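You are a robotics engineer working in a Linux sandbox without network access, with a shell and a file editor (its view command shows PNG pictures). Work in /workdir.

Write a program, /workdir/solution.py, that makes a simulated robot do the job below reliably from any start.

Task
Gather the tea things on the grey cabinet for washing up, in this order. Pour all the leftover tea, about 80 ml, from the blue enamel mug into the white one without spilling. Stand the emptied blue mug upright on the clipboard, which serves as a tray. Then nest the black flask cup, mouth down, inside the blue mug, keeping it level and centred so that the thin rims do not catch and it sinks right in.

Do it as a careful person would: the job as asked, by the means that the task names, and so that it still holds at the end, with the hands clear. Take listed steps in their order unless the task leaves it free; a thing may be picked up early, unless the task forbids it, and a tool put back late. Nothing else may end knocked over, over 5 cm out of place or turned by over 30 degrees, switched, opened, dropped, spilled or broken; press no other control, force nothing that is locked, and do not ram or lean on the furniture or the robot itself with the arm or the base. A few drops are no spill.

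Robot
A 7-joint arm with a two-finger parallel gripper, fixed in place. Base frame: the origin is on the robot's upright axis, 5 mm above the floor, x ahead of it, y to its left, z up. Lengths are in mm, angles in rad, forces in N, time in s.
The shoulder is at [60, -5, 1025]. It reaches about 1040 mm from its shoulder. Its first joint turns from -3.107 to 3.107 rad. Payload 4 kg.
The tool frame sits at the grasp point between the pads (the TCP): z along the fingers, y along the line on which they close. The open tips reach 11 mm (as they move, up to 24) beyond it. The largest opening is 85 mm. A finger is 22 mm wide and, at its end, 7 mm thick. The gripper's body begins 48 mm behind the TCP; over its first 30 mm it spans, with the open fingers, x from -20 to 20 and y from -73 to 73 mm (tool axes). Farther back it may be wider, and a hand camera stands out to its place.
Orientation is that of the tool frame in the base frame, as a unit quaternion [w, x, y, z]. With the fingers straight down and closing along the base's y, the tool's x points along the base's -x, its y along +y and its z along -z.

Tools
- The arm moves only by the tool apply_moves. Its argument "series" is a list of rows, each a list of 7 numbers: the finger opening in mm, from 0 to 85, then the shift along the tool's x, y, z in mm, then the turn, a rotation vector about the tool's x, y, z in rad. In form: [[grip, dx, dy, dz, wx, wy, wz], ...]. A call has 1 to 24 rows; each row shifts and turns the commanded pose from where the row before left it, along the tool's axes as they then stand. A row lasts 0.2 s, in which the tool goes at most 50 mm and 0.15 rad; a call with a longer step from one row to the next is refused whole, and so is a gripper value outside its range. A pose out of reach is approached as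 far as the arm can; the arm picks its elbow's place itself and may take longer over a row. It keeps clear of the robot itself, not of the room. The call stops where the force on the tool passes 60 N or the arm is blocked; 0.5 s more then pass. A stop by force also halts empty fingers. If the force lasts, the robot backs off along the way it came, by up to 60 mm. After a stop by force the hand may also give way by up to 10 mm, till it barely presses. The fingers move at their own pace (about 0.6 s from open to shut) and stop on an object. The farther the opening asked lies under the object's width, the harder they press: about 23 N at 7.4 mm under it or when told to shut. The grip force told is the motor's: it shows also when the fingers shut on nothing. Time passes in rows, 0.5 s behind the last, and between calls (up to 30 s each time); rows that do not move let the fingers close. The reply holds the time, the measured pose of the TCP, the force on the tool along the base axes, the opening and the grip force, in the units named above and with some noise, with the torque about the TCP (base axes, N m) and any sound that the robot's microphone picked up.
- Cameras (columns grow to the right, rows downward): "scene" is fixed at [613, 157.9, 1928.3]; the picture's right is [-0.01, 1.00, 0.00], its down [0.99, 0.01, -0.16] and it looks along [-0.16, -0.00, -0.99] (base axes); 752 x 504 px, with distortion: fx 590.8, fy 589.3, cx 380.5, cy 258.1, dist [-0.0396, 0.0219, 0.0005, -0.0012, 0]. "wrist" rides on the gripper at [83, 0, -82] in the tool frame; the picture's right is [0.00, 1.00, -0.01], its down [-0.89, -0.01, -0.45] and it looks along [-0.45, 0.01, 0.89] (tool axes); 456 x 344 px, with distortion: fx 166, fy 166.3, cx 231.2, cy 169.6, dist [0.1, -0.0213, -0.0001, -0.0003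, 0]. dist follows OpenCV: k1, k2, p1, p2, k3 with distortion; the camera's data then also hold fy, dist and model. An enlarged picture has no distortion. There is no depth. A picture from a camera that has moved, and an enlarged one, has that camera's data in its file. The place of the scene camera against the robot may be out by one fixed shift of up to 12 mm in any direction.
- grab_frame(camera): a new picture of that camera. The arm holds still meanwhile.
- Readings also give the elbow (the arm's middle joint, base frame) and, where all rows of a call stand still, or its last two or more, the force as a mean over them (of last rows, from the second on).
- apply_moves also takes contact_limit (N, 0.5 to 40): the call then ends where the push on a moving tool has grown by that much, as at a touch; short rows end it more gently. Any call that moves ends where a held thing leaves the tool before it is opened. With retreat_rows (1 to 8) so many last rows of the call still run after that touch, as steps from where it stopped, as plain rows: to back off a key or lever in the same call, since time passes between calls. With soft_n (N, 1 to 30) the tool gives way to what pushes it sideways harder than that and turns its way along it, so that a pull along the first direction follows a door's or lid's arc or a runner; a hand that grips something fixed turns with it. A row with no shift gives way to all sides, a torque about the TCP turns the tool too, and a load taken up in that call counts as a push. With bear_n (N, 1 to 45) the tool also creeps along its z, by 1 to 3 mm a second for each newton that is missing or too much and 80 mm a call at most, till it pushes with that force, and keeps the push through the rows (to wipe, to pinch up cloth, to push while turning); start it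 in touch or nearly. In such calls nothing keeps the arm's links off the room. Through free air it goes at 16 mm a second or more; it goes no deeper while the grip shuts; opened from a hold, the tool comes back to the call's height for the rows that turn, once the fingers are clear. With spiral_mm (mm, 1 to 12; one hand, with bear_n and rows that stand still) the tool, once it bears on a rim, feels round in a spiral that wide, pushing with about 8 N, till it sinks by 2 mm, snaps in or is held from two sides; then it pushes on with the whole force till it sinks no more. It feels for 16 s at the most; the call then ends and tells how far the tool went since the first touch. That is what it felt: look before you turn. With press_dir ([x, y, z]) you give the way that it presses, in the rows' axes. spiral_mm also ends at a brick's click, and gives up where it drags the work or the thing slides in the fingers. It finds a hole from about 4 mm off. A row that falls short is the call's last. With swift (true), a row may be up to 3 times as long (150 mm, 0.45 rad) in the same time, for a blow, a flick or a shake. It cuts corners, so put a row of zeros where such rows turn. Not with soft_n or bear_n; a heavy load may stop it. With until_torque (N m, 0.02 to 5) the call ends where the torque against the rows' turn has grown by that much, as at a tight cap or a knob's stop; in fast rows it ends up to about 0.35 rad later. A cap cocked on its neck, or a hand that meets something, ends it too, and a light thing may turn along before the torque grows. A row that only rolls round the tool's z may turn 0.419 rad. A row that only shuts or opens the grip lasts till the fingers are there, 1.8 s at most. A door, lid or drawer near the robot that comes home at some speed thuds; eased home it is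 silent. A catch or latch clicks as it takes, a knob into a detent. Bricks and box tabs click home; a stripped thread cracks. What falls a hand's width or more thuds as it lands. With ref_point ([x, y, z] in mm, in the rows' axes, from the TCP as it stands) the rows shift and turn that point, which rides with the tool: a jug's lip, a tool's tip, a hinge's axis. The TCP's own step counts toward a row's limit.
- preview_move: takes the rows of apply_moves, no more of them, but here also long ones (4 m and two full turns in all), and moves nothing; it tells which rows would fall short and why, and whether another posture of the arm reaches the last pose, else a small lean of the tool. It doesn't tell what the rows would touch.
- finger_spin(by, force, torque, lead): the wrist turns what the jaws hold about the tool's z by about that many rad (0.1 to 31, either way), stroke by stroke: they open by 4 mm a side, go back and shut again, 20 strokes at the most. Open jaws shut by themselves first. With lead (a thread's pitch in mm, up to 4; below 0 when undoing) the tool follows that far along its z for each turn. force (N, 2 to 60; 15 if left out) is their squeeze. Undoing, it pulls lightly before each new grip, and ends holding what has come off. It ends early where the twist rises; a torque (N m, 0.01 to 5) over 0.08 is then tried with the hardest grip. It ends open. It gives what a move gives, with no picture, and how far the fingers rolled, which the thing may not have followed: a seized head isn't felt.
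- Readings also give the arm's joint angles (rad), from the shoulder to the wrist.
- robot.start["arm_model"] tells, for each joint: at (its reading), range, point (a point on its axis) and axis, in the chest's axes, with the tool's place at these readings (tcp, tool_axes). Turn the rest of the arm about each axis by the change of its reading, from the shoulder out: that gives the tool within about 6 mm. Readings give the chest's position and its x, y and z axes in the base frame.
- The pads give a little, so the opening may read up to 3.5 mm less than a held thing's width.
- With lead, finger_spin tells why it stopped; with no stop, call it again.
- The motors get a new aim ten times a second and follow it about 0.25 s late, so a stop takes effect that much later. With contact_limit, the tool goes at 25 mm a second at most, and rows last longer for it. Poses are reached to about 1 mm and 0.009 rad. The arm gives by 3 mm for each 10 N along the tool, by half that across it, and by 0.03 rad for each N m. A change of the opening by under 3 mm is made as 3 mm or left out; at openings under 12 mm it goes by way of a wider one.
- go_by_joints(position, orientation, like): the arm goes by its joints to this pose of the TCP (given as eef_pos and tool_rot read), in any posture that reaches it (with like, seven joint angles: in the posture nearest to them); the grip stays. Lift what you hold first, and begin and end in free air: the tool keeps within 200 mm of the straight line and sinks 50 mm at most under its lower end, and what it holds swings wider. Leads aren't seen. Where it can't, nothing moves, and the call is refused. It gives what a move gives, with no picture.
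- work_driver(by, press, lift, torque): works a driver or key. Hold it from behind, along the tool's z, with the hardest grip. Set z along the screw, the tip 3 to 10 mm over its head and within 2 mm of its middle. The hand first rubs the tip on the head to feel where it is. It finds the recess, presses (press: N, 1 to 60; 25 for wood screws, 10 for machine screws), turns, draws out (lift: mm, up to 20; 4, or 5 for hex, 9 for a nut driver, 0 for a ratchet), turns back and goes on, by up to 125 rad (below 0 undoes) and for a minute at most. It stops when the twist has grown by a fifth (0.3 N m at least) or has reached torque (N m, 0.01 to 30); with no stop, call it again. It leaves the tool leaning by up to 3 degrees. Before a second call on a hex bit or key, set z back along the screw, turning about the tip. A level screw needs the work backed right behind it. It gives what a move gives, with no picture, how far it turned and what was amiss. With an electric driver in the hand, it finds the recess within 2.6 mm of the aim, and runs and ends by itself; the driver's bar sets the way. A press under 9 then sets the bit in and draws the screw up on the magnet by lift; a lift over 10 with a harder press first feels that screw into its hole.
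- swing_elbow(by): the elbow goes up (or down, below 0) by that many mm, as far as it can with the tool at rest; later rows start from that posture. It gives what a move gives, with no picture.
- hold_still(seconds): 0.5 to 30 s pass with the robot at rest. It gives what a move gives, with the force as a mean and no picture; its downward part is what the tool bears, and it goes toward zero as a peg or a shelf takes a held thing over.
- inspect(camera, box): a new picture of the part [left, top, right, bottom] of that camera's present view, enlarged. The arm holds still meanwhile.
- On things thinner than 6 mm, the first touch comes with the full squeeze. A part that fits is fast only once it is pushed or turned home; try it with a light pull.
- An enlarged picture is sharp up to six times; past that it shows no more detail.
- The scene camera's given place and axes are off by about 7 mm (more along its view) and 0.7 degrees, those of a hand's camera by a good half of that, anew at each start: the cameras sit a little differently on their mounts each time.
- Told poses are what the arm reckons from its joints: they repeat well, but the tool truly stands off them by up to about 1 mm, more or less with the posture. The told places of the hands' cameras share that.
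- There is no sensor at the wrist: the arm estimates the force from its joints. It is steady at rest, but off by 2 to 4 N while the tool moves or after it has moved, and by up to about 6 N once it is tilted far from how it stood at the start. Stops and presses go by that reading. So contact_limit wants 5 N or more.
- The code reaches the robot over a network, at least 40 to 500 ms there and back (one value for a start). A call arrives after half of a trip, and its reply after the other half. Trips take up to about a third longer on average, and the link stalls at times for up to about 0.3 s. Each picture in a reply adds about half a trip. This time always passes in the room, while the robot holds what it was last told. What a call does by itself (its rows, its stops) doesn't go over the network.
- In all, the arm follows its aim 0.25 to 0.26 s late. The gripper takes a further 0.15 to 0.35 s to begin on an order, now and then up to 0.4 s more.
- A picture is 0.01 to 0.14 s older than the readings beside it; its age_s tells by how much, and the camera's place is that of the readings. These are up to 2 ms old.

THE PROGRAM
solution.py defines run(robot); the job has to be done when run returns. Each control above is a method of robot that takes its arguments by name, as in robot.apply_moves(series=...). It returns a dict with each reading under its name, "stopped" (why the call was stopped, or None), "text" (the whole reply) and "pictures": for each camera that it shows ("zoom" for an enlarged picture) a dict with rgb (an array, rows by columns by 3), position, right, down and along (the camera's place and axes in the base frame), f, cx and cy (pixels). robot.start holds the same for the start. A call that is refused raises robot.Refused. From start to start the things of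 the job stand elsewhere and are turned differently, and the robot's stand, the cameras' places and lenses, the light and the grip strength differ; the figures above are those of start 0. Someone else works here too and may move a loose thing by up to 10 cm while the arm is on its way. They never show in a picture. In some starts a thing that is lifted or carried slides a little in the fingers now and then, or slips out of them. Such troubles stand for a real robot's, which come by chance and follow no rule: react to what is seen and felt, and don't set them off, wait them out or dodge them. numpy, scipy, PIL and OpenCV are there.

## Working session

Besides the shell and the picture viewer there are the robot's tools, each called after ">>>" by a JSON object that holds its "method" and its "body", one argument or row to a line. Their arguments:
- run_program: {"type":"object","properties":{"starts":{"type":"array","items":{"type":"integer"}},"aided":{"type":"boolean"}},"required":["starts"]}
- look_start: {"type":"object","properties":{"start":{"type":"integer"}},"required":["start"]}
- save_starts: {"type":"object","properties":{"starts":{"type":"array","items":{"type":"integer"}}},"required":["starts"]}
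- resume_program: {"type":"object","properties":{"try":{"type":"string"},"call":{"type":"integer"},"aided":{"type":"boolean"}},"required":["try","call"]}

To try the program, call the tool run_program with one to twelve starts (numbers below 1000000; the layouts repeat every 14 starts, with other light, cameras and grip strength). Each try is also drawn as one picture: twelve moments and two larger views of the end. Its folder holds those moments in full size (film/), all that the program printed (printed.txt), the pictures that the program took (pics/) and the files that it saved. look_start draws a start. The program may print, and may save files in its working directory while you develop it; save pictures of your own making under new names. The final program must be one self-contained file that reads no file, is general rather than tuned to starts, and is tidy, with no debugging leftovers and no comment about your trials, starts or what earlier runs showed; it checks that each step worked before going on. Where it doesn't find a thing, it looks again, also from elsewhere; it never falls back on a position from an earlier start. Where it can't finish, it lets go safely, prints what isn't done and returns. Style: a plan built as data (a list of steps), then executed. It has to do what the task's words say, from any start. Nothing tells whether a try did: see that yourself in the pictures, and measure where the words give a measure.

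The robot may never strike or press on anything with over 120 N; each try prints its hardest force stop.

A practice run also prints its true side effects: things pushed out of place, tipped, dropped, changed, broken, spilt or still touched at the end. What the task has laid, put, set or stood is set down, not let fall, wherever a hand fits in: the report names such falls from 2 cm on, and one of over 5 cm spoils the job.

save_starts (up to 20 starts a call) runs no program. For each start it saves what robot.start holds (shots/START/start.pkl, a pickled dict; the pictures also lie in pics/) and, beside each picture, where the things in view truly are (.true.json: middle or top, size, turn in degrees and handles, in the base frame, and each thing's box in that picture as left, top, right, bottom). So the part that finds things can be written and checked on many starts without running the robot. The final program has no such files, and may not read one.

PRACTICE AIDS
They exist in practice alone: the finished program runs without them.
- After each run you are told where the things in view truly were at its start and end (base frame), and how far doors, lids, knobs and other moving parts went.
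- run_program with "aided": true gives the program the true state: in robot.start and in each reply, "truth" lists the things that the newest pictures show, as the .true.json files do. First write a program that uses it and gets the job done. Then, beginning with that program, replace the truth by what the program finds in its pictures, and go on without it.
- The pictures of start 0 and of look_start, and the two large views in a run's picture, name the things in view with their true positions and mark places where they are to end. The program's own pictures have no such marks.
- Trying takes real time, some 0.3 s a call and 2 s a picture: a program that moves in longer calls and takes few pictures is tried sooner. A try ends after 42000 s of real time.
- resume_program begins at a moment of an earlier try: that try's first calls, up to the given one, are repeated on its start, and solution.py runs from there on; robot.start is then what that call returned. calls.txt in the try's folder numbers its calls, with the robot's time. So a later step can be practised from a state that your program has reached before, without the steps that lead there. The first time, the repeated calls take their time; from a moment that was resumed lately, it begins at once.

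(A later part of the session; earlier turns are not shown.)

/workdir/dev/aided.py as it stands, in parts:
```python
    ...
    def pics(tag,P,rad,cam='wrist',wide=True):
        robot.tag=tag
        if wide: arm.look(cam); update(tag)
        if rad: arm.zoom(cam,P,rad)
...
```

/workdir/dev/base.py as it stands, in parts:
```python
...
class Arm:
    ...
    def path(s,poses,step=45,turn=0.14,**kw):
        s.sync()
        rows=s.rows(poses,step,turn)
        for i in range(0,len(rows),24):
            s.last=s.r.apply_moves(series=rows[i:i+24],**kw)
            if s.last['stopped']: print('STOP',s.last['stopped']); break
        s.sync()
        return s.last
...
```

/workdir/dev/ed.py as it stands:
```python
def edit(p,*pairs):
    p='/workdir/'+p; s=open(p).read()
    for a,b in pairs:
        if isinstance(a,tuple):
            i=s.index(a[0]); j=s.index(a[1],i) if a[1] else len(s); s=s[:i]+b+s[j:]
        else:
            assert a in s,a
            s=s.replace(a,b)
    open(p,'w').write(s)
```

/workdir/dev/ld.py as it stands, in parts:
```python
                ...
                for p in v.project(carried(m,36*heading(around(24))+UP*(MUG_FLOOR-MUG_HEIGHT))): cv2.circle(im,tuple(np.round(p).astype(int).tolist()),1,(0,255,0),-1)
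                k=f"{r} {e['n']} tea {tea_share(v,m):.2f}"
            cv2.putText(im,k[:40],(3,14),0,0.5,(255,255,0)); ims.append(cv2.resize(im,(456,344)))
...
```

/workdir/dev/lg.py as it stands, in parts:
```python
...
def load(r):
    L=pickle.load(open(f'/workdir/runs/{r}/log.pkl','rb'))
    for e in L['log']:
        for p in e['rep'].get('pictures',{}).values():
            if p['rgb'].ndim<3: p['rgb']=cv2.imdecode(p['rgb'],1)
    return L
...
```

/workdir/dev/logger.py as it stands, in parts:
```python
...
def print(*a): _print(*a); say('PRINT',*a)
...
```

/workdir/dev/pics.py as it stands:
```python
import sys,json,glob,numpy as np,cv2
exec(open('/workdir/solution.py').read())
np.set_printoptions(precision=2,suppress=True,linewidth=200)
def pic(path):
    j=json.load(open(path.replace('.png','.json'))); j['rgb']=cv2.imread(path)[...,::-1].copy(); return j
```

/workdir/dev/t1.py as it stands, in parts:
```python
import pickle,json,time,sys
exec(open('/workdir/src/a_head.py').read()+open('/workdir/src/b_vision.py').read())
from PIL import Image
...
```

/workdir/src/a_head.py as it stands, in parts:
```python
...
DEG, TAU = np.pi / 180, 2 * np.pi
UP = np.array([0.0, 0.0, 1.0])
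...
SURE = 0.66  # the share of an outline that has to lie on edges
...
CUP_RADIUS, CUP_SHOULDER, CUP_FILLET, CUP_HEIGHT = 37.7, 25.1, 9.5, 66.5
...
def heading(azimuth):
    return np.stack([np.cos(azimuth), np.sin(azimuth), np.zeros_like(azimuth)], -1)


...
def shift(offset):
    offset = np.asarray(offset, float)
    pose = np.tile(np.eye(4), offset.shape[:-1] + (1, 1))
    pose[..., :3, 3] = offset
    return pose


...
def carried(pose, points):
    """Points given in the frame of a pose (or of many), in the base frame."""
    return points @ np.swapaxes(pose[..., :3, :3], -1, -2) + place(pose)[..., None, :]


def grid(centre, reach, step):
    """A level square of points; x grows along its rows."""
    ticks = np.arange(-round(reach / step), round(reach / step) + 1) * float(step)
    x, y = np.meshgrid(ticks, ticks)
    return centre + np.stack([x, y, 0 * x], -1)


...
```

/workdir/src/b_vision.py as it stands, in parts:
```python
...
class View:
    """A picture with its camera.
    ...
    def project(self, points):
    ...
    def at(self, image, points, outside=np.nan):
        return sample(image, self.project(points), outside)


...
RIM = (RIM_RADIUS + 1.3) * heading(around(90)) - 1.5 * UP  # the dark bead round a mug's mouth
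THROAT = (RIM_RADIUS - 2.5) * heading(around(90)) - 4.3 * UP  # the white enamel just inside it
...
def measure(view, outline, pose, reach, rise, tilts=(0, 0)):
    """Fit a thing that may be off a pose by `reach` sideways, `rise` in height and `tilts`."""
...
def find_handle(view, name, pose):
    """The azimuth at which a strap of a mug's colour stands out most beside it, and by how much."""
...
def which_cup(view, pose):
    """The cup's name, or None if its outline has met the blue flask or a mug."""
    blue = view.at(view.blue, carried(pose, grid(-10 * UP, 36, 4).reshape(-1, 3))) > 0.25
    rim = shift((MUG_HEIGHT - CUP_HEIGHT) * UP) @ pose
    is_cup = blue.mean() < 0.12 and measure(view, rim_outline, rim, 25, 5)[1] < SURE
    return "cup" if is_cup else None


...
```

>>> {"method": "run_program", "body": {
  "starts": [70,71,72,73,74,75,76,77,78,79,80,81],
  "aided": true
}}

```text
start 70: the program ran to its end; ended at 207 s after 128 calls; force stops 0; side effects: none; picture: runs/023_start70/film.png
truly, at the start (base frame, mm): enamel mug middle [502.0, 57.0, 935.0], turned 122.0 degrees; enamel mug middle [683.0, 9.0, 935.0], turned 147.0 degrees; clipboard middle [462.0, 396.0, 905.0], turned -25.0 degrees; flask cup middle [635.0, 223.0, 928.0], turned -171.0 degrees
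truly, at the end (base frame, mm): enamel mug middle [444.0, 396.0, 940.0], turned 162.0 degrees; enamel mug middle [683.0, 9.0, 935.0], turned 147.0 degrees; clipboard middle [462.0, 396.0, 905.0], turned -25.0 degrees; flask cup middle [458.0, 391.0, 937.0], turned -140.0 degrees
The tea is poured, and the cup is nested in the blue mug on the clipboard.
cpu 52

start 71: the program ran to its end; ended at 226 s after 126 calls; force stops 0; side effects: none; picture: runs/023_start71/film.png
truly, at the start (base frame, mm): enamel mug middle [632.0, 68.0, 941.0], turned 29.0 degrees; enamel mug middle [734.0, -39.0, 941.0], turned -36.0 degrees; clipboard middle [494.0, 346.0, 910.0], turned -109.0 degrees; flask cup middle [751.0, 170.0, 934.0], turned 125.0 degrees
truly, at the end (base frame, mm): enamel mug middle [508.0, 359.0, 945.0], turned 51.0 degrees; enamel mug middle [734.0, -39.0, 941.0], turned -36.0 degrees; clipboard middle [494.0, 346.0, 910.0], turned -109.0 degrees; flask cup middle [499.0, 347.0, 942.0], turned 169.0 degrees
The tea is poured, and the cup is nested in the blue mug on the clipboard.
cpu 47

start 72: the program ran to its end; ended at 211 s after 129 calls; force stops 0; side effects: none; picture: runs/023_start72/film.png
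truly, at the start (base frame, mm): enamel mug middle [372.0, 158.0, 939.0], turned 0.0 degrees; enamel mug middle [579.0, 128.0, 939.0], turned -142.0 degrees; clipboard middle [317.0, 389.0, 909.0], turned 120.0 degrees; flask cup middle [552.0, 297.0, 933.0], turned 144.0 degrees
truly, at the end (base frame, mm): enamel mug middle [331.0, 412.0, 944.0], turned 79.0 degrees; enamel mug middle [579.0, 128.0, 939.0], turned -142.0 degrees; clipboard middle [317.0, 389.0, 909.0], turned 120.0 degrees; flask cup middle [329.0, 397.0, 941.0], turned 157.0 degrees
Could not stand the blue mug on the clipboard: the blue mug does not sit right in the hand
The tea is poured, and the cup is nested in the blue mug on the clipboard.
cpu 62

start 73: the program ran to its end; ended at 225 s after 140 calls; force stops 0; side effects: none; picture: runs/023_start73/film.png
truly, at the start (base frame, mm): enamel mug middle [485.0, 129.0, 949.0], turned 132.0 degrees; enamel mug middle [616.0, -85.0, 949.0], turned -72.0 degrees; clipboard middle [306.0, 339.0, 918.0], turned -142.0 degrees; flask cup middle [583.0, 193.0, 942.0], turned 146.0 degrees
truly, at the end (base frame, mm): enamel mug middle [294.0, 351.0, 953.0], turned 140.0 degrees; enamel mug middle [616.0, -85.0, 949.0], turned -72.0 degrees; clipboard middle [306.0, 339.0, 918.0], turned -142.0 degrees; flask cup middle [306.0, 342.0, 950.0], turned 146.0 degrees
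The tea is poured, and the cup is nested in the blue mug on the clipboard.
cpu 54

start 74: the program ran to its end; ended at 205 s after 123 calls; force stops 0; side effects: none; picture: runs/023_start74/film.png
truly, at the start (base frame, mm): enamel mug middle [481.0, 222.0, 937.0], turned -155.0 degrees; enamel mug middle [580.0, 23.0, 937.0], turned -64.0 degrees; clipboard middle [310.0, 397.0, 906.0], turned -64.0 degrees; flask cup middle [599.0, 349.0, 930.0], turned 123.0 degrees; vacuum flask middle [785.0, 156.0, 1024.0], turned -81.0 degrees
truly, at the end (base frame, mm): enamel mug middle [292.0, 405.0, 941.0], turned 154.0 degrees; enamel mug middle [580.0, 23.0, 937.0], turned -64.0 degrees; clipboard middle [310.0, 397.0, 906.0], turned -64.0 degrees; flask cup middle [307.0, 398.0, 938.0], turned 155.0 degrees
The tea is poured, and the cup is nested in the blue mug on the clipboard.
cpu 55

start 75: the program ran to its end; ended at 194 s after 125 calls; force stops 0; side effects: none; picture: runs/023_start75/film.png
truly, at the start (base frame, mm): enamel mug middle [481.0, 211.0, 931.0], turned 180.0 degrees; enamel mug middle [594.0, 125.0, 931.0], turned -146.0 degrees; clipboard middle [491.0, 501.0, 900.0], turned -125.0 degrees; flask cup middle [675.0, 375.0, 924.0], turned 106.0 degrees
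truly, at the end (base frame, mm): enamel mug middle [484.0, 492.0, 935.0], turned -105.0 degrees; enamel mug middle [589.0, 65.0, 931.0], turned -146.0 degrees; clipboard middle [491.0, 501.0, 900.0], turned -125.0 degrees; flask cup middle [488.0, 506.0, 932.0], turned 123.0 degrees; vacuum flask middle [789.0, 253.0, 1018.0], turned -18.0 degrees
The tea is poured, and the cup is nested in the blue mug on the clipboard.
cpu 51
[37 59s] TRUTH! white mug [594.0, 125.0, 931.0] -146.0 -> [589.0, 65.0, 931.0] -146.0 tilt 0 tcp [532.3, 220.5, 1016.6]

start 76: the program ran to its end; ended at 268 s after 134 calls; force stops 0; side effects: none; picture: runs/023_start76/film.png
truly, at the start (base frame, mm): enamel mug middle [573.0, 178.0, 939.0], turned 31.0 degrees; enamel mug middle [525.0, 29.0, 939.0], turned 130.0 degrees; clipboard middle [376.0, 347.0, 909.0], turned -40.0 degrees; flask cup middle [632.0, 285.0, 932.0], turned -178.0 degrees
truly, at the end (base frame, mm): enamel mug middle [379.0, 349.0, 943.0], turned 41.0 degrees; enamel mug middle [525.0, 29.0, 939.0], turned 130.0 degrees; clipboard middle [376.0, 347.0, 909.0], turned -40.0 degrees; flask cup middle [368.0, 340.0, 941.0], turned -165.0 degrees
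The tea is poured, and the cup is nested in the blue mug on the clipboard.
cpu 52

start 77: the program ran to its end; ended at 195 s after 125 calls; force stops 0; side effects: none; picture: runs/023_start77/film.png
truly, at the start (base frame, mm): enamel mug middle [488.0, 110.0, 934.0], turned 37.0 degrees; enamel mug middle [605.0, -38.0, 934.0], turned 6.0 degrees; clipboard middle [405.0, 378.0, 902.0], turned 143.0 degrees; flask cup middle [625.0, 263.0, 927.0], turned 155.0 degrees
truly, at the end (base frame, mm): enamel mug middle [425.0, 410.0, 938.0], turned 65.0 degrees; enamel mug middle [605.0, -38.0, 934.0], turned 6.0 degrees; clipboard middle [405.0, 378.0, 902.0], turned 143.0 degrees; flask cup middle [418.0, 396.0, 935.0], turned -176.0 degrees
The tea is poured, and the cup is nested in the blue mug on the clipboard.
cpu 47

start 78: the program ran to its end; ended at 220 s after 122 calls; force stops 0; side effects: none; picture: runs/023_start78/film.png
truly, at the start (base frame, mm): enamel mug middle [504.0, 61.0, 936.0], turned -137.0 degrees; enamel mug middle [663.0, 10.0, 936.0], turned 67.0 degrees; clipboard middle [475.0, 387.0, 905.0], turned -45.0 degrees; flask cup middle [667.0, 265.0, 929.0], turned 161.0 degrees
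truly, at the end (base frame, mm): enamel mug middle [461.0, 367.0, 940.0], turned -110.0 degrees; enamel mug middle [663.0, 10.0, 936.0], turned 67.0 degrees; clipboard middle [475.0, 387.0, 905.0], turned -45.0 degrees; flask cup middle [467.0, 380.0, 937.0], turned 169.0 degrees; vacuum flask middle [795.0, 100.0, 1023.0], turned 38.0 degrees
The tea is poured, and the cup is nested in the blue mug on the clipboard.
cpu 61

start 79: the program ran to its end; ended at 196 s after 125 calls; force stops 0; side effects: none; picture: runs/023_start79/film.png
truly, at the start (base frame, mm): enamel mug middle [497.0, 184.0, 938.0], turned 147.0 degrees; enamel mug middle [639.0, 132.0, 938.0], turned 38.0 degrees; clipboard middle [395.0, 433.0, 907.0], turned 141.0 degrees; flask cup middle [604.0, 315.0, 931.0], turned 137.0 degrees
truly, at the end (base frame, mm): enamel mug middle [390.0, 443.0, 942.0], turned -173.0 degrees; enamel mug middle [582.0, 80.0, 938.0], turned 38.0 degrees; clipboard middle [395.0, 433.0, 907.0], turned 141.0 degrees; flask cup middle [405.0, 445.0, 939.0], turned 166.0 degrees
The tea is poured, and the cup is nested in the blue mug on the clipboard.
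cpu 57
[38 62s] TRUTH! white mug [639.0, 132.0, 938.0] 38.0 -> [582.0, 80.0, 938.0] 38.0 tilt 0 tcp [481.5, 149.4, 1025.2]

start 80: the program ran to its end; ended at 184 s after 125 calls; force stops 0; side effects: none; picture: runs/023_start80/film.png
truly, at the start (base frame, mm): enamel mug middle [523.0, -217.0, 930.0], turned -27.0 degrees; enamel mug middle [482.0, -420.0, 930.0], turned -30.0 degrees; clipboard middle [527.0, 22.0, 899.0], turned 106.0 degrees; flask cup middle [687.0, -269.0, 923.0], turned 99.0 degrees
truly, at the end (base frame, mm): enamel mug middle [549.0, 25.0, 934.0], turned 6.0 degrees; enamel mug middle [482.0, -420.0, 930.0], turned -30.0 degrees; clipboard middle [527.0, 22.0, 899.0], turned 106.0 degrees; flask cup middle [534.0, 23.0, 931.0], turned 119.0 degrees
The tea is poured, and the cup is nested in the blue mug on the clipboard.
cpu 44

start 81: the program ran to its end; ended at 206 s after 129 calls; force stops 0; side effects: none; picture: runs/023_start81/film.png
truly, at the start (base frame, mm): enamel mug middle [536.0, 82.0, 938.0], turned 25.0 degrees; enamel mug middle [641.0, -1.0, 938.0], turned -104.0 degrees; clipboard middle [419.0, 426.0, 908.0], turned 150.0 degrees; flask cup middle [593.0, 210.0, 931.0], turned 92.0 degrees
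truly, at the end (base frame, mm): enamel mug middle [431.0, 444.0, 942.0], turned 52.0 degrees; enamel mug middle [641.0, -1.0, 938.0], turned -104.0 degrees; clipboard middle [419.0, 426.0, 908.0], turned 150.0 degrees; flask cup middle [422.0, 433.0, 940.0], turned 103.0 degrees
The tea is poured, and the cup is nested in the blue mug on the clipboard.
cpu 60
```

```bash
cd /workdir && cat > dev/marg.py <<'EOF'
import sys,glob,re
for d in sorted(sum([glob.glob('/workdir/runs/%s_*'%r) for r in sys.argv[1:]],[])):
    L=open(d+'/notes.txt').read().split('\n')
    def vals(rx): return [float(m.group(1)) for l in L for m in [re.search(rx,l)] if m]
    def low(rx): 
        v=[x for x in vals(rx) if x>.5]; return '%.2f'%min(v) if v else '-'
    print(d[-9:],'bm',low(r'sight blue mug wrist ([\d.]+)'),'wm',low(r'sight white mug wrist ([\d.]+)'),'cw',low(r'sight cup wrist ([\d.]+)'),'cs',low(r'sight cup scene ([\d.]+)'),
      'load',sorted(vals(r'load ([\d.]+)/'))[:2],'NO',sum('load' in l and ' NO ' in l for l in L),'slide',max(vals(r'slide ([-\d.]+)')),'lean',min(x for x in vals(r'lean ([-\d.]+).* w \d\.')+[99]),'paper',min(vals(r'paper ([\d.]+)')),'cab',min(vals(r'cabinet ([\d.]+)')),'top',[l.split('cup top')[1] for l in L if 'cup top' in l],'touch',sum('TOUCH' in l for l in L))
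EOF
python3 dev/marg.py 021 023; grep -h "load\|PRINT\|TRUTH\| > " runs/023_start72/notes.txt | cut -c1-200
```

```text
1_start11 bm 0.80 wm 0.86 cw 0.82 cs 0.60 load [0.81, 0.83] NO 0 slide 0.9 lean 99 paper 0.58 cab 0.41 top [' 0.99 [ 0.4 -0.   3. ]'] touch 0
1_start13 bm 0.78 wm 0.88 cw 0.72 cs 0.52 load [0.77, 0.79] NO 0 slide 5.7 lean 14.4 paper 0.53 cab 0.54 top [' 1.00 [0.  0.1 2.8]'] touch 0
1_start28 bm 0.76 wm 0.85 cw 0.88 cs 0.79 load [0.46, 0.82] NO 1 slide 0.6 lean 14.8 paper 0.6 cab 0.41 top [' 1.00 [0.1 0.1 3.1]'] touch 0
1_start29 bm 0.76 wm 0.75 cw 0.83 cs 0.84 load [0.71, 0.79] NO 0 slide -0.4 lean 99 paper 0.57 cab 0.53 top [' 0.97 [-0.1  0.   2.9]'] touch 0
1_start30 bm 0.77 wm 0.80 cw 0.81 cs 0.73 load [0.81, 0.83] NO 0 slide -0.0 lean 27.9 paper 0.67 cab 0.52 top [' 0.99 [-0.1 -0.3  2.9]'] touch 0
1_start31 bm 0.72 wm 0.72 cw 0.83 cs 0.87 load [0.38, 0.47] NO 2 slide -0.4 lean 26.0 paper 0.55 cab 0.32 top [' 0.99 [-0.2  0.3  2.9]'] touch 1
1_start36 bm 0.68 wm 0.71 cw 0.81 cs 0.85 load [0.79, 0.8] NO 0 slide 0.1 lean 24.4 paper 0.64 cab 0.6 top [' 0.98 [  0.8   1.  -25.2]', ' 0.99 [0.4 0.3 3.4]'] touch 0
1_start37 bm 0.74 wm 0.79 cw 0.76 cs 0.86 load [0.78, 0.8] NO 0 slide -0.2 lean 99 paper 0.63 cab 0.42 top [' 0.97 [0.  0.  3.2]'] touch 0
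3_start70 bm 0.77 wm 0.72 cw 0.78 cs 0.88 load [0.78, 0.78] NO 0 slide 0.9 lean 28.3 paper 0.5 cab 0.47 top [' 1.00 [ 0.2 -0.2  3.1]'] touch 0
3_start71 bm 0.74 wm 0.73 cw 0.83 cs 0.87 load [0.79, 0.79] NO 0 slide -0.5 lean 99 paper 0.67 cab 0.37 top [' 0.99 [-0.1 -0.1  3.2]'] touch 0
3_start72 bm 0.82 wm 0.77 cw 0.84 cs 0.89 load [0.46, 0.46] NO 2 slide 7.8 lean 11.3 paper 0.76 cab 0.41 top [' 0.99 [0.8 0.2 3. ]'] touch 1
3_start73 bm 0.85 wm 0.82 cw 0.52 cs 0.56 load [0.81, 0.81] NO 0 slide -0.3 lean 99 paper 0.6 cab 0.51 top [' 1.00 [-0.  -0.1  2.3]'] touch 0
3_start74 bm 0.72 wm 0.74 cw 0.72 cs 0.87 load [0.77, 0.78] NO 0 slide -0.2 lean 99 paper 0.77 cab 0.41 top [' 1.00 [ 0.8  0.6 -4.5]'] touch 0
3_start75 bm 0.81 wm 0.84 cw 0.87 cs 0.87 load [0.84, 0.84] NO 0 slide 0.4 lean 21.4 paper 0.72 cab 0.49 top [' 0.99 [-0.4 -0.2  2.9]'] touch 0
3_start76 bm 0.74 wm 0.80 cw 0.85 cs 0.92 load [0.81, 0.83] NO 0 slide -0.9 lean 99 paper 0.54 cab 0.6 top [' 0.96 [0.  0.9 3.2]'] touch 0
3_start77 bm 0.79 wm 0.84 cw 0.82 cs 0.67 load [0.86, 0.88] NO 0 slide -0.3 lean 28.4 paper 0.53 cab 0.44 top [' 1.00 [-0.1  0.1  3. ]'] touch 0
3_start78 bm 0.75 wm 0.73 cw 0.71 cs 0.82 load [0.75, 0.77] NO 0 slide -0.5 lean 25.7 paper 0.73 cab 0.5 top [' 1.00 [ 0.3 -0.6  4.1]'] touch 0
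3_start79 bm 0.71 wm 0.74 cw 0.84 cs 0.83 load [0.76, 0.79] NO 0 slide -0.4 lean 28.3 paper 0.62 cab 0.44 top [' 1.00 [-0.2  0.1  2.7]'] touch 0
3_start80 bm 0.76 wm 0.80 cw 0.85 cs 0.77 load [0.79, 0.79] NO 0 slide 0.4 lean 99 paper 0.55 cab 0.5 top [' 1.00 [0.1 0.1 3.2]'] touch 0
3_start81 bm 0.74 wm 0.78 cw 0.83 cs 0.88 load [0.82, 0.83] NO 0 slide 0.2 lean 28.6 paper 0.62 cab 0.42 top [' 0.93 [0.6 0.6 3.2]'] touch 0
[48 75s] TRUTH blue mug [372.0, 158.0, 939.0] 0.0 -> [369.0, 160.0, 940.0] 1.0 tilt 1 tcp [320.9, 147.1, 958.7]
[50 77s] load 0.91/17  [  7.7 -36.4 -19.5] lean 29.0 roll -1.4 slide -0.6 tilt 1.7 true 1 w 9.9 43.8 q3 0.562
[54 85s] load 0.84/1  [  8.  -36.6 -19.6] lean 29.7 roll -2.0 slide -1.3 tilt 1.2 true 0 w 9.9 44.0 q3 0.51
[57 90s] load 0.91/17  [  7.4 -37.2 -19.9] lean 25.1 roll -2.2 slide -1.6 tilt 40.0 true 40 w 8.8 43.5 q3 0.436
[61 104s] load 0.83/1  [  7.2 -37.1 -19.8] lean 24.8 roll -1.8 slide -1.2 tilt 69.8 true 70 w 8.8 43.3 q3 0.332
[63 109s] load 0.84/1  [  7.3 -37.1 -19.9] lean 24.7 roll -2.0 slide -1.4 tilt 84.7 true 85 w 8.8 43.8 q3 0.147
[65 114s] load 0.72/17  [  7.1 -37.1 -19.8] lean 24.6 roll -1.9 slide -1.2 tilt 99.9 true 100 w 8.8 44.0 q3 -0.051
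[72 131s] load 0.68/17  [  4.3 -38.2 -22.3] lean 11.3 roll -1.2 slide -2.5 tilt 12.9 true 13 w 6.1 43.0 q3 0.033
[80 142s] load 0.46/17 NO [  4.3 -38.2 -22.3] lean 11.3 roll -1.2 slide -2.5 tilt 0.8 true 2 w 7.1 43.8 q3 -0.218
[80 142s] PRINT Could not stand the blue mug on the clipboard: the blue mug does not sit right in the hand
[82 148s]   > recover/put_aside/set_down/rise/follow stopped in row 3: TOUCH [326.0, 361.3, 991.3] [-1.1, 0.2, -1.1]
[83 148s] load 0.46/17 NO [  4.3 -38.2 -22.3] lean 11.3 roll -1.2 slide -2.5 tilt 1.3 true 3 w 7.1 43.9 q3 -0.218
[84 152s] TRUTH blue mug [331.0, 414.0, 945.0] 80.0 -> [331.0, 411.0, 944.0] 79.0 tilt 0 tcp [326.1, 360.0, 990.2]
[110 176s] load 0.98/17  [-0.2  0.4 -9.3] lean 0.5 roll 0.4 slide 0.7 tilt 0.6 true 0 w 72.4 43.6 q3 -0.304
[116 184s] load 0.94/1  [-0.7  0.5 -9.2] lean 1.1 roll 0.3 slide 0.8 tilt 0.6 true 0 w 72.4 43.6 q3 -0.464
[118 187s] load 0.94/17  [-0.5  0.4 -2.2] lean 1.8 roll 0.4 slide 7.8 tilt 0.8 true 0 w 72.1 42.6 q3 -0.469
[122 203s] TRUTH cup [327.0, 397.0, 964.0] 157.0 -> [329.0, 397.0, 941.0] 157.0 tilt 0 tcp [326.9, 397.0, 1001.7]
[129 210s] PRINT The tea is poured, and the cup is nested in the blue mug on the clipboard.
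```

```bash
cd /workdir && grep -h "sight cup" runs/023_start73/notes.txt runs/023_start77/notes.txt runs/023_start78/notes.txt| cut -c1-120; sed -i 's/ tea {tea_share(v,m):.2f}//' dev/ld.py; cd dev; cat lg.py | head -20; python3 lg.py 023_start72 64 84 | cut -c1-190; python3 ld.py ' (57|65|72|80) ' 023_start72
```

```text
[11 3s] sight cup scene 0.56 NO [732.9 -26.5 994.2] err [ 149.9 -219.5   18.2]
[12 3s] sight cup scene 0.88  [591.1 206.9 967.8] err [ 8.1 13.9 -8.2]
[13 3s] sight cup scene 0.38 NO [160.3 305.8 974.2] err [-422.7  112.8   -1.8]
[14 3s] sight cup scene 0.38 NO [109.1 435.2 978.1] err [-473.9  242.2    2.1]
[16 3s] sight cup wrist 0.86  [591.1 188.6 975. ] err [ 8.1 -4.4 -1. ]
[31 46s] sight cup scene 0.89  [591.1 206.8 968.1] err [ 8.1 13.8 -7.9]
[46 72s] sight cup scene 0.92  [585.2 193.8 970.1] err [ 2.2  0.8 -5.9]
[47 72s] sight cup wrist 0.39 NO [578.1 189.1 969.9] err [-4.9 -3.9 -6.1]
[49 72s] sight cup scene 0.86  [585.2 194.  969.5] err [ 2.2  1.  -6.5]
[51 72s] sight cup wrist 0.52 NO [587.1 196.  973.7] err [ 4.1  3.  -2.3]
[83 135s] sight cup scene 0.90  [585.2 193.6 971.3] err [ 2.2  0.6 -4.7]
[83 135s] sight cup wrist out of view
[85 135s] sight cup scene 0.88  [585.1 193.7 971.3] err [ 2.1  0.7 -4.7]
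[86 135s] sight cup wrist out of view
[105 164s] sight cup wrist 0.88  [583.8 192.8 977.3] err [ 0.8 -0.2  1.3]
[108 169s] sight cup wrist 0.89  [584.  193.1 976.1] err [1.  0.1 0.1]
[115 175s] sight cup wrist 0.84  [583.3 192.8 976.4] err [ 0.3 -0.2  0.4]
[10 2s] sight cup scene 0.93  [625.9 293.5 932.2] err [  0.9  30.5 -27.8]
[25 39s] sight cup scene 0.94  [625.9 293.3 932.9] err [  0.9  30.3 -27.1]
[42 69s] sight cup scene 0.92  [628.8 266.9 953.3] err [ 3.8  3.9 -6.7]
[74 124s] sight cup scene 0.67  [628.9 266.9 953. ] err [ 3.9  3.9 -7. ]
[93 148s] sight cup wrist 0.82  [625.4 263.2 959.3] err [ 0.4  0.2 -0.7]
[95 149s] sight cup wrist 0.86  [624.3 263.6 959.5] err [-0.7  0.6 -0.5]
[102 155s] sight cup wrist 0.82  [624.4 263.8 960.3] err [-0.6  0.8  0.3]
[10 3s] sight cup scene 0.82  [655.5 263.  944. ] err [-11.5  -2.  -19. ]
[26 43s] sight cup scene 0.84  [655.5 263.1 944.3] err [-11.5  -1.9 -18.7]
[40 65s] sight cup scene 0.88  [668.1 266.8 962.2] err [ 1.1  1.8 -0.8]
[70 139s] sight cup scene 0.85  [668.2 266.8 960.7] err [ 1.2  1.8 -2.3]
[90 168s] sight cup wrist 0.82  [667.4 265.4 962.3] err [ 0.4  0.4 -0.7]
[92 171s] sight cup wrist 0.71  [667.8 265.6 962.8] err [ 0.8  0.6 -0.2]
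[99 178s] sight cup wrist 0.74  [667.9 264.9 963.2] err [ 0.9 -0.1  0.2]
import pickle,sys,re,cv2
def load(r):
    L=pickle.load(open(f'/workdir/runs/{r}/log.pkl','rb'))
    for e in L['log']:
        for p in e['rep'].get('pictures',{}).values():
            if p['rgb'].ndim<3: p['rgb']=cv2.imdecode(p['rgb'],1)
    return L
if __name__=='__main__':
    for e in load(sys.argv[1])['log'][int(sys.argv[2])-1:int(sys.argv[3])]:
        r=e['rep']
        if 'eef_pos' in r: print(e['n'],e['where'][-30:],len(e['kw'].get('series',[])),r['time_s'],r['eef_pos'],r['joint angles'],r['wrist_force'],r['width'])
64 pour/tip/follow 22 114.2 [546.4, 150.0, 1032.1] [-0.244, 0.934, -0.051, 1.194, -0.998, 1.868, -0.876] [2.8, -2.5, -4.2] 8.8
66 pour/tip/follow 10 119.5 [552.4, 142.5, 1033.7] [-0.386, 1.023, -0.204, 1.325, -1.105, 1.817, -0.806] [0.5, -1.7, -3.7] 8.8
67 pour/wait 0 123.1 [552.2, 142.6, 1033.8] [-0.386, 1.023, -0.204, 1.325, -1.105, 1.819, -0.806] [0.4, -1.7, -3.6] 8.8
68 pour/wait 0 124.2 [552.2, 142.6, 1033.8] [-0.386, 1.023, -0.204, 1.325, -1.105, 1.819, -0.806] [0.4, -1.6, -3.6] 8.8
69 pour/tip/follow 15 127.8 [524.7, 152.9, 1030.0] [0.044, 0.677, -0.019, 1.082, -0.417, 1.724, -0.874] [1.5, 0.3, -3.7] 8.2
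70 pour/tip/follow 14 131.2 [470.0, 138.7, 989.7] [0.562, 0.161, 0.033, 1.974, 0.435, 0.744, -1.141] [-1.5, 0.1, -3.4] 6.1
77 pboard/carry_over/carry/follow 6 138.7 [421.4, 212.5, 988.4] [0.672, 0.171, -0.061, 1.937, 0.38, 0.833, -1.182] [-0.3, -1.0, -1.1] 6.1
78 pboard/carry_over/carry/follow 7 140.7 [366.0, 298.2, 988.1] [0.787, 0.243, -0.161, 1.817, 0.304, 0.958, -1.196] [0.0, -0.2, 0.6] 6.1
79 pboard/carry_over/carry/follow 5 142.3 [326.9, 360.7, 991.0] [0.878, 0.307, -0.218, 1.707, 0.272, 1.028, -1.227] [-1.5, -1.9, 3.2] 7.1
81 recover/wait 0 146.7 [327.0, 360.8, 991.0] [0.876, 0.307, -0.218, 1.709, 0.271, 1.026, -1.225] [-1.3, -1.7, 3.1] 7.1
82 put_aside/set_down/rise/follow 16 147.8 [326.0, 361.3, 991.3] [0.876, 0.3, -0.218, 1.717, 0.271, 1.016, -1.227] [-1.1, 0.2, -1.1] 7.1
84 _aside/set_down/let_go/fingers 1 151.8 [326.1, 360.0, 990.2] [0.874, 0.311, -0.218, 1.703, 0.267, 1.037, -1.22] [-0.5, -0.6, -0.2] 36.0
```

View /workdir/tmp/a.png

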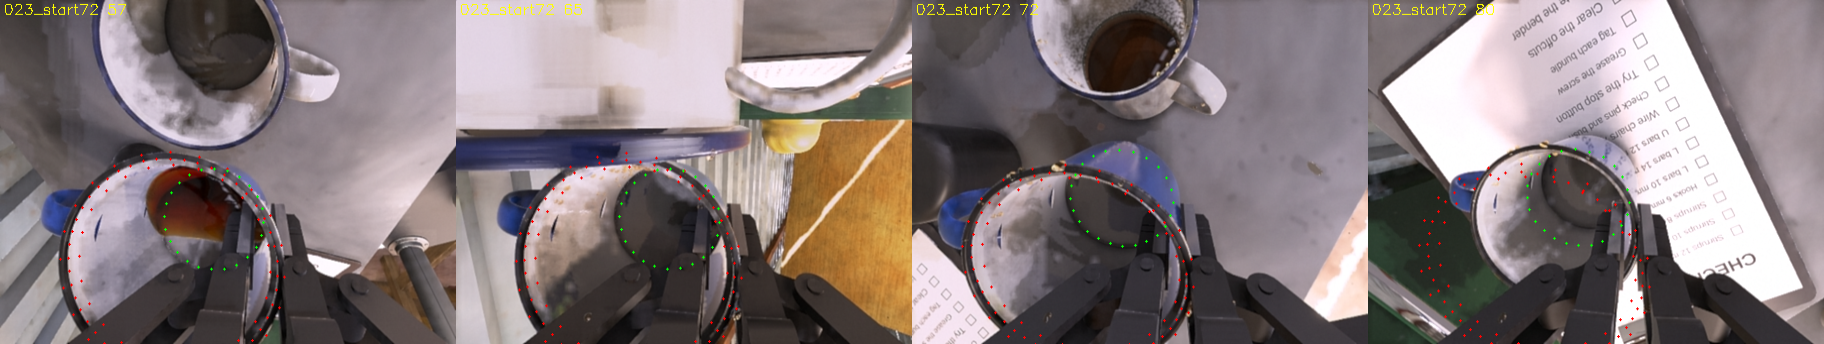

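```bash
cd /workdir && grep -h "cup?" runs/023_start73/notes.txt; cd dev; cat > cupid.py <<'EOF'
import sys,glob,os
from lg import load
exec(''.join(open(f).read() for f in sorted(glob.glob('/workdir/src/[a-z]_*.py'))))
np.set_printoptions(precision=2,suppress=True,linewidth=200)
for d in sorted(sum([glob.glob('/workdir/runs/%s*'%r) for r in sys.argv[1:]],[])):
    r=os.path.basename(d); L=load(r)['log']; done=set()
    for e in L:
        if e['call']=='inspect' and 'cup' in e['T'] and not e['load'] and e['kw']['camera'] not in done:
            v=View(e['rep']['pictures']['zoom'],e['errors'][e['kw']['camera']]); t=e['T']['cup']; g=np.r_[t['centre'][:2],t['foot_top_z'][1]]
            if norm(v.project(g)-v.size/2)>v.size[1]*.25: continue
            p,s=measure(v,cup_outline,shift(np.r_[g[:2],e['top']+CUP_HEIGHT]),40,6)
            if s<SURE: continue
            done.add(e['kw']['camera'])
            b=v.at(v.blue, carried(p, grid(-10 * UP, 36, 4).reshape(-1, 3)))
            print(r,e['n'],e['kw']['camera'],'share %.2f blue>.25 %.2f'%(s,(b>.25).mean()),'p50,88',np.nanpercentile(b,[50,88]),'median %.2f'%np.nanmedian(v.blue))
            if r.endswith('73'): cv2.imwrite('/workdir/tmp/c_%s.png'%e['kw']['camera'],v.rgb[...,::-1])
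EOF
python3 cupid.py 021 023
```

```text
[12 3s]    cup? None rim 0.88 0
[16 3s]    cup? cup rim 0.15 
[46 72s]    cup? None rim 0.92 0
[49 72s]    cup? None rim 0.86 0
[83 135s]    cup? None rim 0.90 0
[85 135s]    cup? None rim 0.88 0
[105 164s]    cup? cup rim 0.20 
021_start11 11 scene share 0.84 blue>.25 0.00 p50,88 [-0.03  0.09] median -0.01
021_start11 99 wrist share 0.93 blue>.25 0.00 p50,88 [0.02 0.09] median -0.01
021_start13 10 scene share 0.92 blue>.25 0.00 p50,88 [-0.02  0.02] median -0.02
021_start13 96 wrist share 0.88 blue>.25 0.00 p50,88 [-0.1  -0.06] median -0.11
021_start28 10 scene share 0.90 blue>.25 0.00 p50,88 [-0.04 -0.01] median -0.05
021_start28 93 wrist share 0.88 blue>.25 0.00 p50,88 [-0.06  0.  ] median -0.04
021_start29 10 scene share 0.85 blue>.25 0.00 p50,88 [-0.04  0.05] median 0.00
021_start29 89 wrist share 0.82 blue>.25 0.00 p50,88 [-0.01  0.07] median -0.01
021_start30 11 scene share 0.87 blue>.25 0.00 p50,88 [-0.13 -0.09] median -0.15
021_start30 93 wrist share 0.79 blue>.25 0.00 p50,88 [-0.08 -0.  ] median -0.08
021_start31 10 scene share 0.90 blue>.25 0.00 p50,88 [-0.07 -0.04] median -0.07
021_start31 123 wrist share 0.93 blue>.25 0.00 p50,88 [-0.14 -0.06] median -0.14
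021_start36 10 scene share 0.85 blue>.25 0.00 p50,88 [-0.03  0.03] median -0.01
021_start36 90 wrist share 0.82 blue>.25 0.00 p50,88 [-0.05  0.01] median -0.02
021_start37 10 scene share 0.85 blue>.25 0.00 p50,88 [-0.1  -0.03] median -0.09
021_start37 88 wrist share 0.84 blue>.25 0.00 p50,88 [-0.09  0.  ] median -0.07
023_start70 10 scene share 0.88 blue>.25 0.00 p50,88 [-0.04  0.  ] median -0.04
023_start70 96 wrist share 0.83 blue>.25 0.00 p50,88 [-0.16 -0.1 ] median -0.15
023_start71 10 scene share 0.87 blue>.25 0.00 p50,88 [-0.01  0.04] median -0.01
023_start71 93 wrist share 0.89 blue>.25 0.00 p50,88 [0.01 0.09] median 0.03
023_start72 10 scene share 0.89 blue>.25 0.00 p50,88 [-0.07 -0.  ] median -0.04
023_start72 98 wrist share 0.85 blue>.25 0.00 p50,88 [-0.05  0.01] median -0.05
023_start73 12 scene share 0.88 blue>.25 0.22 p50,88 [0.19 0.27] median 0.23
023_start73 16 wrist share 0.86 blue>.25 0.00 p50,88 [-0.05 -0.02] median -0.03
023_start74 10 scene share 0.90 blue>.25 0.00 p50,88 [-0.07  0.04] median -0.02
023_start74 91 wrist share 0.84 blue>.25 0.00 p50,88 [0.01 0.1 ] median 0.02
023_start75 11 scene share 0.87 blue>.25 0.00 p50,88 [-0.03  0.04] median -0.01
023_start75 93 wrist share 0.91 blue>.25 0.00 p50,88 [-0.03  0.03] median -0.03
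023_start76 10 scene share 0.92 blue>.25 0.00 p50,88 [0.03 0.11] median 0.06
023_start76 102 wrist share 0.86 blue>.25 0.00 p50,88 [0.02 0.09] median 0.04
023_start77 10 scene share 0.93 blue>.25 0.00 p50,88 [-0.09  0.01] median -0.04
023_start77 93 wrist share 0.79 blue>.25 0.00 p50,88 [-0.09  0.01] median -0.03
023_start78 10 scene share 0.82 blue>.25 0.00 p50,88 [-0.15 -0.1 ] median -0.15
023_start78 90 wrist share 0.79 blue>.25 0.00 p50,88 [-0.05  0.03] median -0.02
023_start79 11 scene share 0.82 blue>.25 0.00 p50,88 [-0.11 -0.04] median -0.08
023_start79 93 wrist share 0.88 blue>.25 0.00 p50,88 [-0.07 -0.01] median -0.05
023_start80 10 scene share 0.90 blue>.25 0.00 p50,88 [-0.07 -0.02] median -0.06
023_start80 92 wrist share 0.85 blue>.25 0.00 p50,88 [-0.1  -0.03] median -0.11
023_start81 10 scene share 0.88 blue>.25 0.00 p50,88 [-0.03  0.06] median -0.03
023_start81 98 wrist share 0.91 blue>.25 0.00 p50,88 [-0.01  0.05] median -0.04[ WARN:0@14.791] global loadsave.cpp:1063 imwrite_ Unsupported depth image for selected encoder is fallbacked to CV_8U.
```

View /workdir/tmp/c_scene.png

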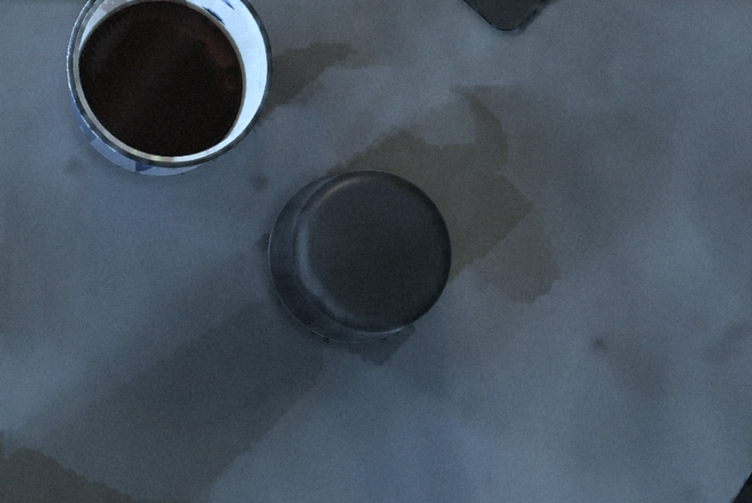

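>>> {"method": "save_starts", "body": {
  "starts": [100,101,102,103,104,105,106,107,108,109,110,111,112,113,114,115,116,117,118,119]
}}

```text
shots/100: start.pkl, pics/000_scene.true.json, pics/000_wrist.true.json
shots/101: start.pkl, pics/000_scene.true.json, pics/000_wrist.true.json
shots/102: start.pkl, pics/000_scene.true.json, pics/000_wrist.true.json
shots/103: start.pkl, pics/000_scene.true.json, pics/000_wrist.true.json
shots/104: start.pkl, pics/000_scene.true.json, pics/000_wrist.true.json
shots/105: start.pkl, pics/000_scene.true.json, pics/000_wrist.true.json
shots/106: start.pkl, pics/000_scene.true.json, pics/000_wrist.true.json
shots/107: start.pkl, pics/000_scene.true.json, pics/000_wrist.true.json
shots/108: start.pkl, pics/000_scene.true.json, pics/000_wrist.true.json
shots/109: start.pkl, pics/000_scene.true.json, pics/000_wrist.true.json
shots/110: start.pkl, pics/000_scene.true.json, pics/000_wrist.true.json
shots/111: start.pkl, pics/000_scene.true.json, pics/000_wrist.true.json
shots/112: start.pkl, pics/000_scene.true.json, pics/000_wrist.true.json
shots/113: start.pkl, pics/000_scene.true.json, pics/000_wrist.true.json
shots/114: start.pkl, pics/000_scene.true.json, pics/000_wrist.true.json
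shots/115: start.pkl, pics/000_scene.true.json, pics/000_wrist.true.json
shots/116: start.pkl, pics/000_scene.true.json, pics/000_wrist.true.json
shots/117: start.pkl, pics/000_scene.true.json, pics/000_wrist.true.json
shots/118: start.pkl, pics/000_scene.true.json, pics/000_wrist.true.json
shots/119: start.pkl, pics/000_scene.true.json, pics/000_wrist.true.json
```

>>> {"method": "save_starts", "body": {
  "starts": [120,121,122,123,124,125,126,127,128,129,130,131,132,133,134,135,136,137,138,139]
}}

```text
shots/120: start.pkl, pics/000_scene.true.json, pics/000_wrist.true.json
shots/121: start.pkl, pics/000_scene.true.json, pics/000_wrist.true.json
shots/122: start.pkl, pics/000_scene.true.json, pics/000_wrist.true.json
shots/123: start.pkl, pics/000_scene.true.json, pics/000_wrist.true.json
shots/124: start.pkl, pics/000_scene.true.json, pics/000_wrist.true.json
shots/125: start.pkl, pics/000_scene.true.json, pics/000_wrist.true.json
shots/126: start.pkl, pics/000_scene.true.json, pics/000_wrist.true.json
shots/127: start.pkl, pics/000_scene.true.json, pics/000_wrist.true.json
shots/128: start.pkl, pics/000_scene.true.json, pics/000_wrist.true.json
shots/129: start.pkl, pics/000_scene.true.json, pics/000_wrist.true.json
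shots/130: start.pkl, pics/000_scene.true.json, pics/000_wrist.true.json
shots/131: start.pkl, pics/000_scene.true.json, pics/000_wrist.true.json
shots/132: start.pkl, pics/000_scene.true.json, pics/000_wrist.true.json
shots/133: start.pkl, pics/000_scene.true.json, pics/000_wrist.true.json
shots/134: start.pkl, pics/000_scene.true.json, pics/000_wrist.true.json
shots/135: start.pkl, pics/000_scene.true.json, pics/000_wrist.true.json
shots/136: start.pkl, pics/000_scene.true.json, pics/000_wrist.true.json
shots/137: start.pkl, pics/000_scene.true.json, pics/000_wrist.true.json
shots/138: start.pkl, pics/000_scene.true.json, pics/000_wrist.true.json
shots/139: start.pkl, pics/000_scene.true.json, pics/000_wrist.true.json
```

```bash
cd /workdir && cat > dev/casts.py <<'EOF'
exec(open('/workdir/dev/pics.py').read())
import os
rows=[]
T={}
dirs=sorted(glob.glob('/workdir/shots/*'),key=lambda d:int(os.path.basename(d)))+sorted(glob.glob('/workdir/runs/02[23]_*'))
for d in dirs:
    n=int(os.path.basename(d).split('start')[-1])
    if os.path.exists(d+'/pics/000_scene.true.json') and 'shots' in d:
        j=json.load(open(d+'/pics/000_scene.true.json')); T[n%14]=j if isinstance(j,list) else j['things']
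    c=np.array([t for t in T[n%14] if t['name']=='flask cup'][0]['centre'])
    r=[n]
    for cam in ('scene','wrist'):
        v=View(pic(d+'/pics/000_%s.png'%cam),np.zeros(6)); g=grid(c-33*UP-[50,0,0],130,5)
        t=np.nanmedian(v.at(v.tone,g).reshape(-1,3),0); gr=v.rgb.mean(-1)
        noise=np.nanmedian(np.abs(v.at(gr-cv2.GaussianBlur(gr,(0,0),1),g)))
        sharp=np.percentile(np.abs(gr-cv2.GaussianBlur(gr,(0,0),.8)),98)/np.percentile(np.abs(gr-cv2.GaussianBlur(gr,(0,0),3)),98)
        r+=[t[2]-t[0],t[1]-(t[0]+t[2])/2,np.exp(t.mean())-25,noise,sharp]
    rows.append(r)
R=np.array(rows)
for k,name in enumerate([c+' '+x for c in('scene','wrist') for x in('blue','green','light','noise','sharp')],1):
    o=R[np.isfinite(R[:,k])]; o=o[np.argsort(o[:,k])]
    print(name,'med %.2f'%np.median(o[:,k]),'| low',*['%d:%.2f'%(r[0],r[k]) for r in o[:5]],'| high',*['%d:%.2f'%(r[0],r[k]) for r in o[::-1][:5]])
EOF
python3 dev/casts.py 2>/dev/null
```

```text
scene blue med -0.04 | low 111:-0.23 128:-0.18 21:-0.17 30:-0.14 137:-0.13 | high 73:0.21 12:0.06 76:0.06 49:0.05 116:0.04
```

```bash
cd /workdir && python3 dev/casts.py 2>&1 | grep -v "Warning\|nanmedian\|return" | tail -14
```

```text
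scene blue med -0.04 | low 111:-0.23 128:-0.18 21:-0.17 30:-0.14 137:-0.13 | high 73:0.21 12:0.06 76:0.06 49:0.05 116:0.04
Traceback (most recent call last):
  File "/workdir/dev/casts.py", line 22, in <module>
    print(name,'med %.2f'%np.median(o[:,k]),'| low',*['%d:%.2f'%(r[0],r[k]) for r in o[:5]],'| high',*['%d:%.2f'%(r[0],r[k]) for r in o[::-1][:5]])
    ~~~~~^^^^^^^^^^^^^^^^^^^^^^^^^^^^^^^^^^^^^^^^^^^^^^^^^^^^^^^^^^^^^^^^^^^^^^^^^^^^^^^^^^^^^^^^^^^^^^^^^^^^^^^^^^^^^^^^^^^^^^^^^^^^^^^^^^^^^^^^^^
  File "<string>", line 1436, in print
  File "<string>", line 1381, in say
AttributeError: 'numpy.ndarray' object has no attribute 'n'
```

```bash
cd /workdir && sed -i "s#^exec(open('/workdir/solution.py').read())#exec(''.join(open(f).read() for f in sorted(glob.glob('/workdir/src/[a-z]_*.py'))))#" dev/pics.py; python3 dev/casts.py 2>/dev/null
```

```text
scene blue med -0.04 | low 111:-0.23 128:-0.18 21:-0.17 30:-0.14 137:-0.13 | high 73:0.21 12:0.06 76:0.06 49:0.05 116:0.04
scene green med -0.01 | low 78:-0.10 123:-0.07 58:-0.07 111:-0.06 44:-0.06 | high 124:0.05 107:0.05 79:0.04 23:0.04 77:0.04
scene light med 67.13 | low 114:45.16 33:47.54 26:47.66 122:49.94 17:50.55 | high 115:95.86 49:94.14 79:85.78 55:84.71 13:84.46
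scene noise med 0.61 | low 50:0.33 8:0.34 26:0.35 40:0.35 116:0.35 | high 49:1.03 79:1.02 45:1.02 51:1.02 118:1.01
scene sharp med 0.35 | low 128:0.27 73:0.28 66:0.28 26:0.28 16:0.29 | high 18:0.44 59:0.44 115:0.44 106:0.43 108:0.43
wrist blue med -0.03 | low 111:-0.18 128:-0.17 70:-0.16 124:-0.15 41:-0.13 | high 108:0.10 71:0.10 115:0.08 40:0.07 131:0.06
wrist green med -0.01 | low 36:-0.06 45:-0.06 32:-0.06 42:-0.06 111:-0.06 | high 72:0.05 60:0.04 135:0.04 29:0.04 46:0.04
wrist light med 69.62 | low 14:42.00 111:46.26 43:50.20 33:50.34 118:50.69 | high 19:104.51 72:102.15 79:94.93 10:93.62 34:92.17
wrist noise med 0.75 | low 111:0.37 36:0.41 50:0.44 22:0.44 74:0.44 | high 12:1.34 79:1.33 101:1.24 122:1.23 19:1.20
wrist sharp med 0.30 | low 78:0.20 113:0.20 38:0.21 123:0.21 47:0.21 | high 73:0.43 51:0.43 3:0.43 22:0.43 137:0.43
```

```bash
cd /workdir && cat > tmp/e.py <<'EOF'
exec(open('/workdir/dev/ed.py').read())
edit('src/b_vision.py',("""    blue = view.at(view.blue, carried(pose, grid(-10 * UP, 36, 4).reshape(-1, 3))) > 0.25
""","""    cast = np.clip(np.nanmedian(view.blue), -0.05, 0.3)
    blue = view.at(view.blue, carried(pose, grid(-10 * UP, 36, 4).reshape(-1, 3))) > cast + 0.25
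"""))
EOF
python3 tmp/e.py && dev/mk.sh dev/logger.py && cd dev && cat > mugid.py <<'EOF'
import sys,glob,os,collections
from lg import load
exec(''.join(open(f).read() for f in sorted(glob.glob('/workdir/src/[a-z]_*.py'))))
np.set_printoptions(precision=2,suppress=True,linewidth=200)
M=collections.defaultdict(list)
for d in sorted(sum([glob.glob('/workdir/runs/%s*'%r) for r in sys.argv[1:]],[])):
    r=os.path.basename(d); L=load(r)['log']; done=set()
    for e in L:
      for name in ('blue mug','white mug'):
        if e['call']=='inspect' and name in e['T'] and not e['load'] and (name,e['kw']['camera']) not in done:
            P=e['rep']['pictures']['zoom']; er=e['errors'][e['kw']['camera']]
            v=View(P,er); t=e['T'][name]; g=np.r_[t['centre'][:2],t['foot_top_z'][1]]-14.5*heading(t['yaw']*DEG)
            if norm(v.project(g)-v.size/2)>v.size[1]*.25: continue
            p,s=measure(v,rim_outline,shift(g),40,20)
            if s<SURE: continue
            done.add((name,e['kw']['camera'])); row=[]
            for c in (-.4,-.2,0,.2,.4):
                c=c-np.nanmedian(v.blue)*1.35
                view=View(dict(P,rgb=np.clip(P['rgb']*np.exp([-c/2,0,c/2]),0,255)),er)
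                rim, throat = (np.nanmedian(view.at(view.blue, carried(p, ring))) for ring in (RIM, THROAT))
                row.append([rim - (throat + np.nanmedian(view.blue)) / 2, find_handle(view, "blue mug", p)[1]])
            M[name,e['kw']['camera']].append(row)
for k,v in M.items():
    v=np.array(v); m=v[...,0]-.075-.12*v[...,1]
    print(k,len(v),'margin min',m.min(0),'max',m.max(0),'\n    rim',v[...,0].min(0),v[...,0].max(0),'handle',v[...,1].min(0),v[...,1].max(0))
EOF
python3 mugid.py 021 023
```

```text
('white mug', 'scene') 20 margin min [0.1  0.09 0.08 0.06 0.05] max [0.21 0.21 0.2  0.2  0.2 ] 
    rim [0.18 0.17 0.15 0.14 0.12] [0.29 0.28 0.28 0.28 0.28] handle [0.01 0.01 0.01 0.01 0.01] [0.12 0.08 0.07 0.04 0.03]
('blue mug', 'scene') 20 margin min [-0.19 -0.18 -0.2  -0.24 -0.28] max [-0.06 -0.05 -0.07 -0.1  -0.11] 
    rim [-0.04 -0.03 -0.04 -0.07 -0.11] [0.07 0.08 0.05 0.03 0.03] handle [0.34 0.32 0.31 0.32 0.31] [0.79 0.81 0.81 0.82 0.83]
('blue mug', 'wrist') 20 margin min [-0.19 -0.18 -0.18 -0.21 -0.23] max [-0.02 -0.04 -0.07 -0.09 -0.09] 
    rim [-0.04 -0.02 -0.03 -0.07 -0.09] [0.1  0.08 0.05 0.02 0.03] handle [0.16 0.18 0.21 0.21 0.2 ] [0.65 0.64 0.63 0.61 0.6 ]
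('white mug', 'wrist') 20 margin min [0.1  0.13 0.11 0.09 0.07] max [0.23 0.22 0.21 0.19 0.22] 
    rim [0.19 0.2  0.19 0.17 0.15] [0.31 0.3  0.29 0.27 0.31] handle [0.   0.01 0.   0.   0.01] [0.17 0.16 0.16 0.17 0.18]
```

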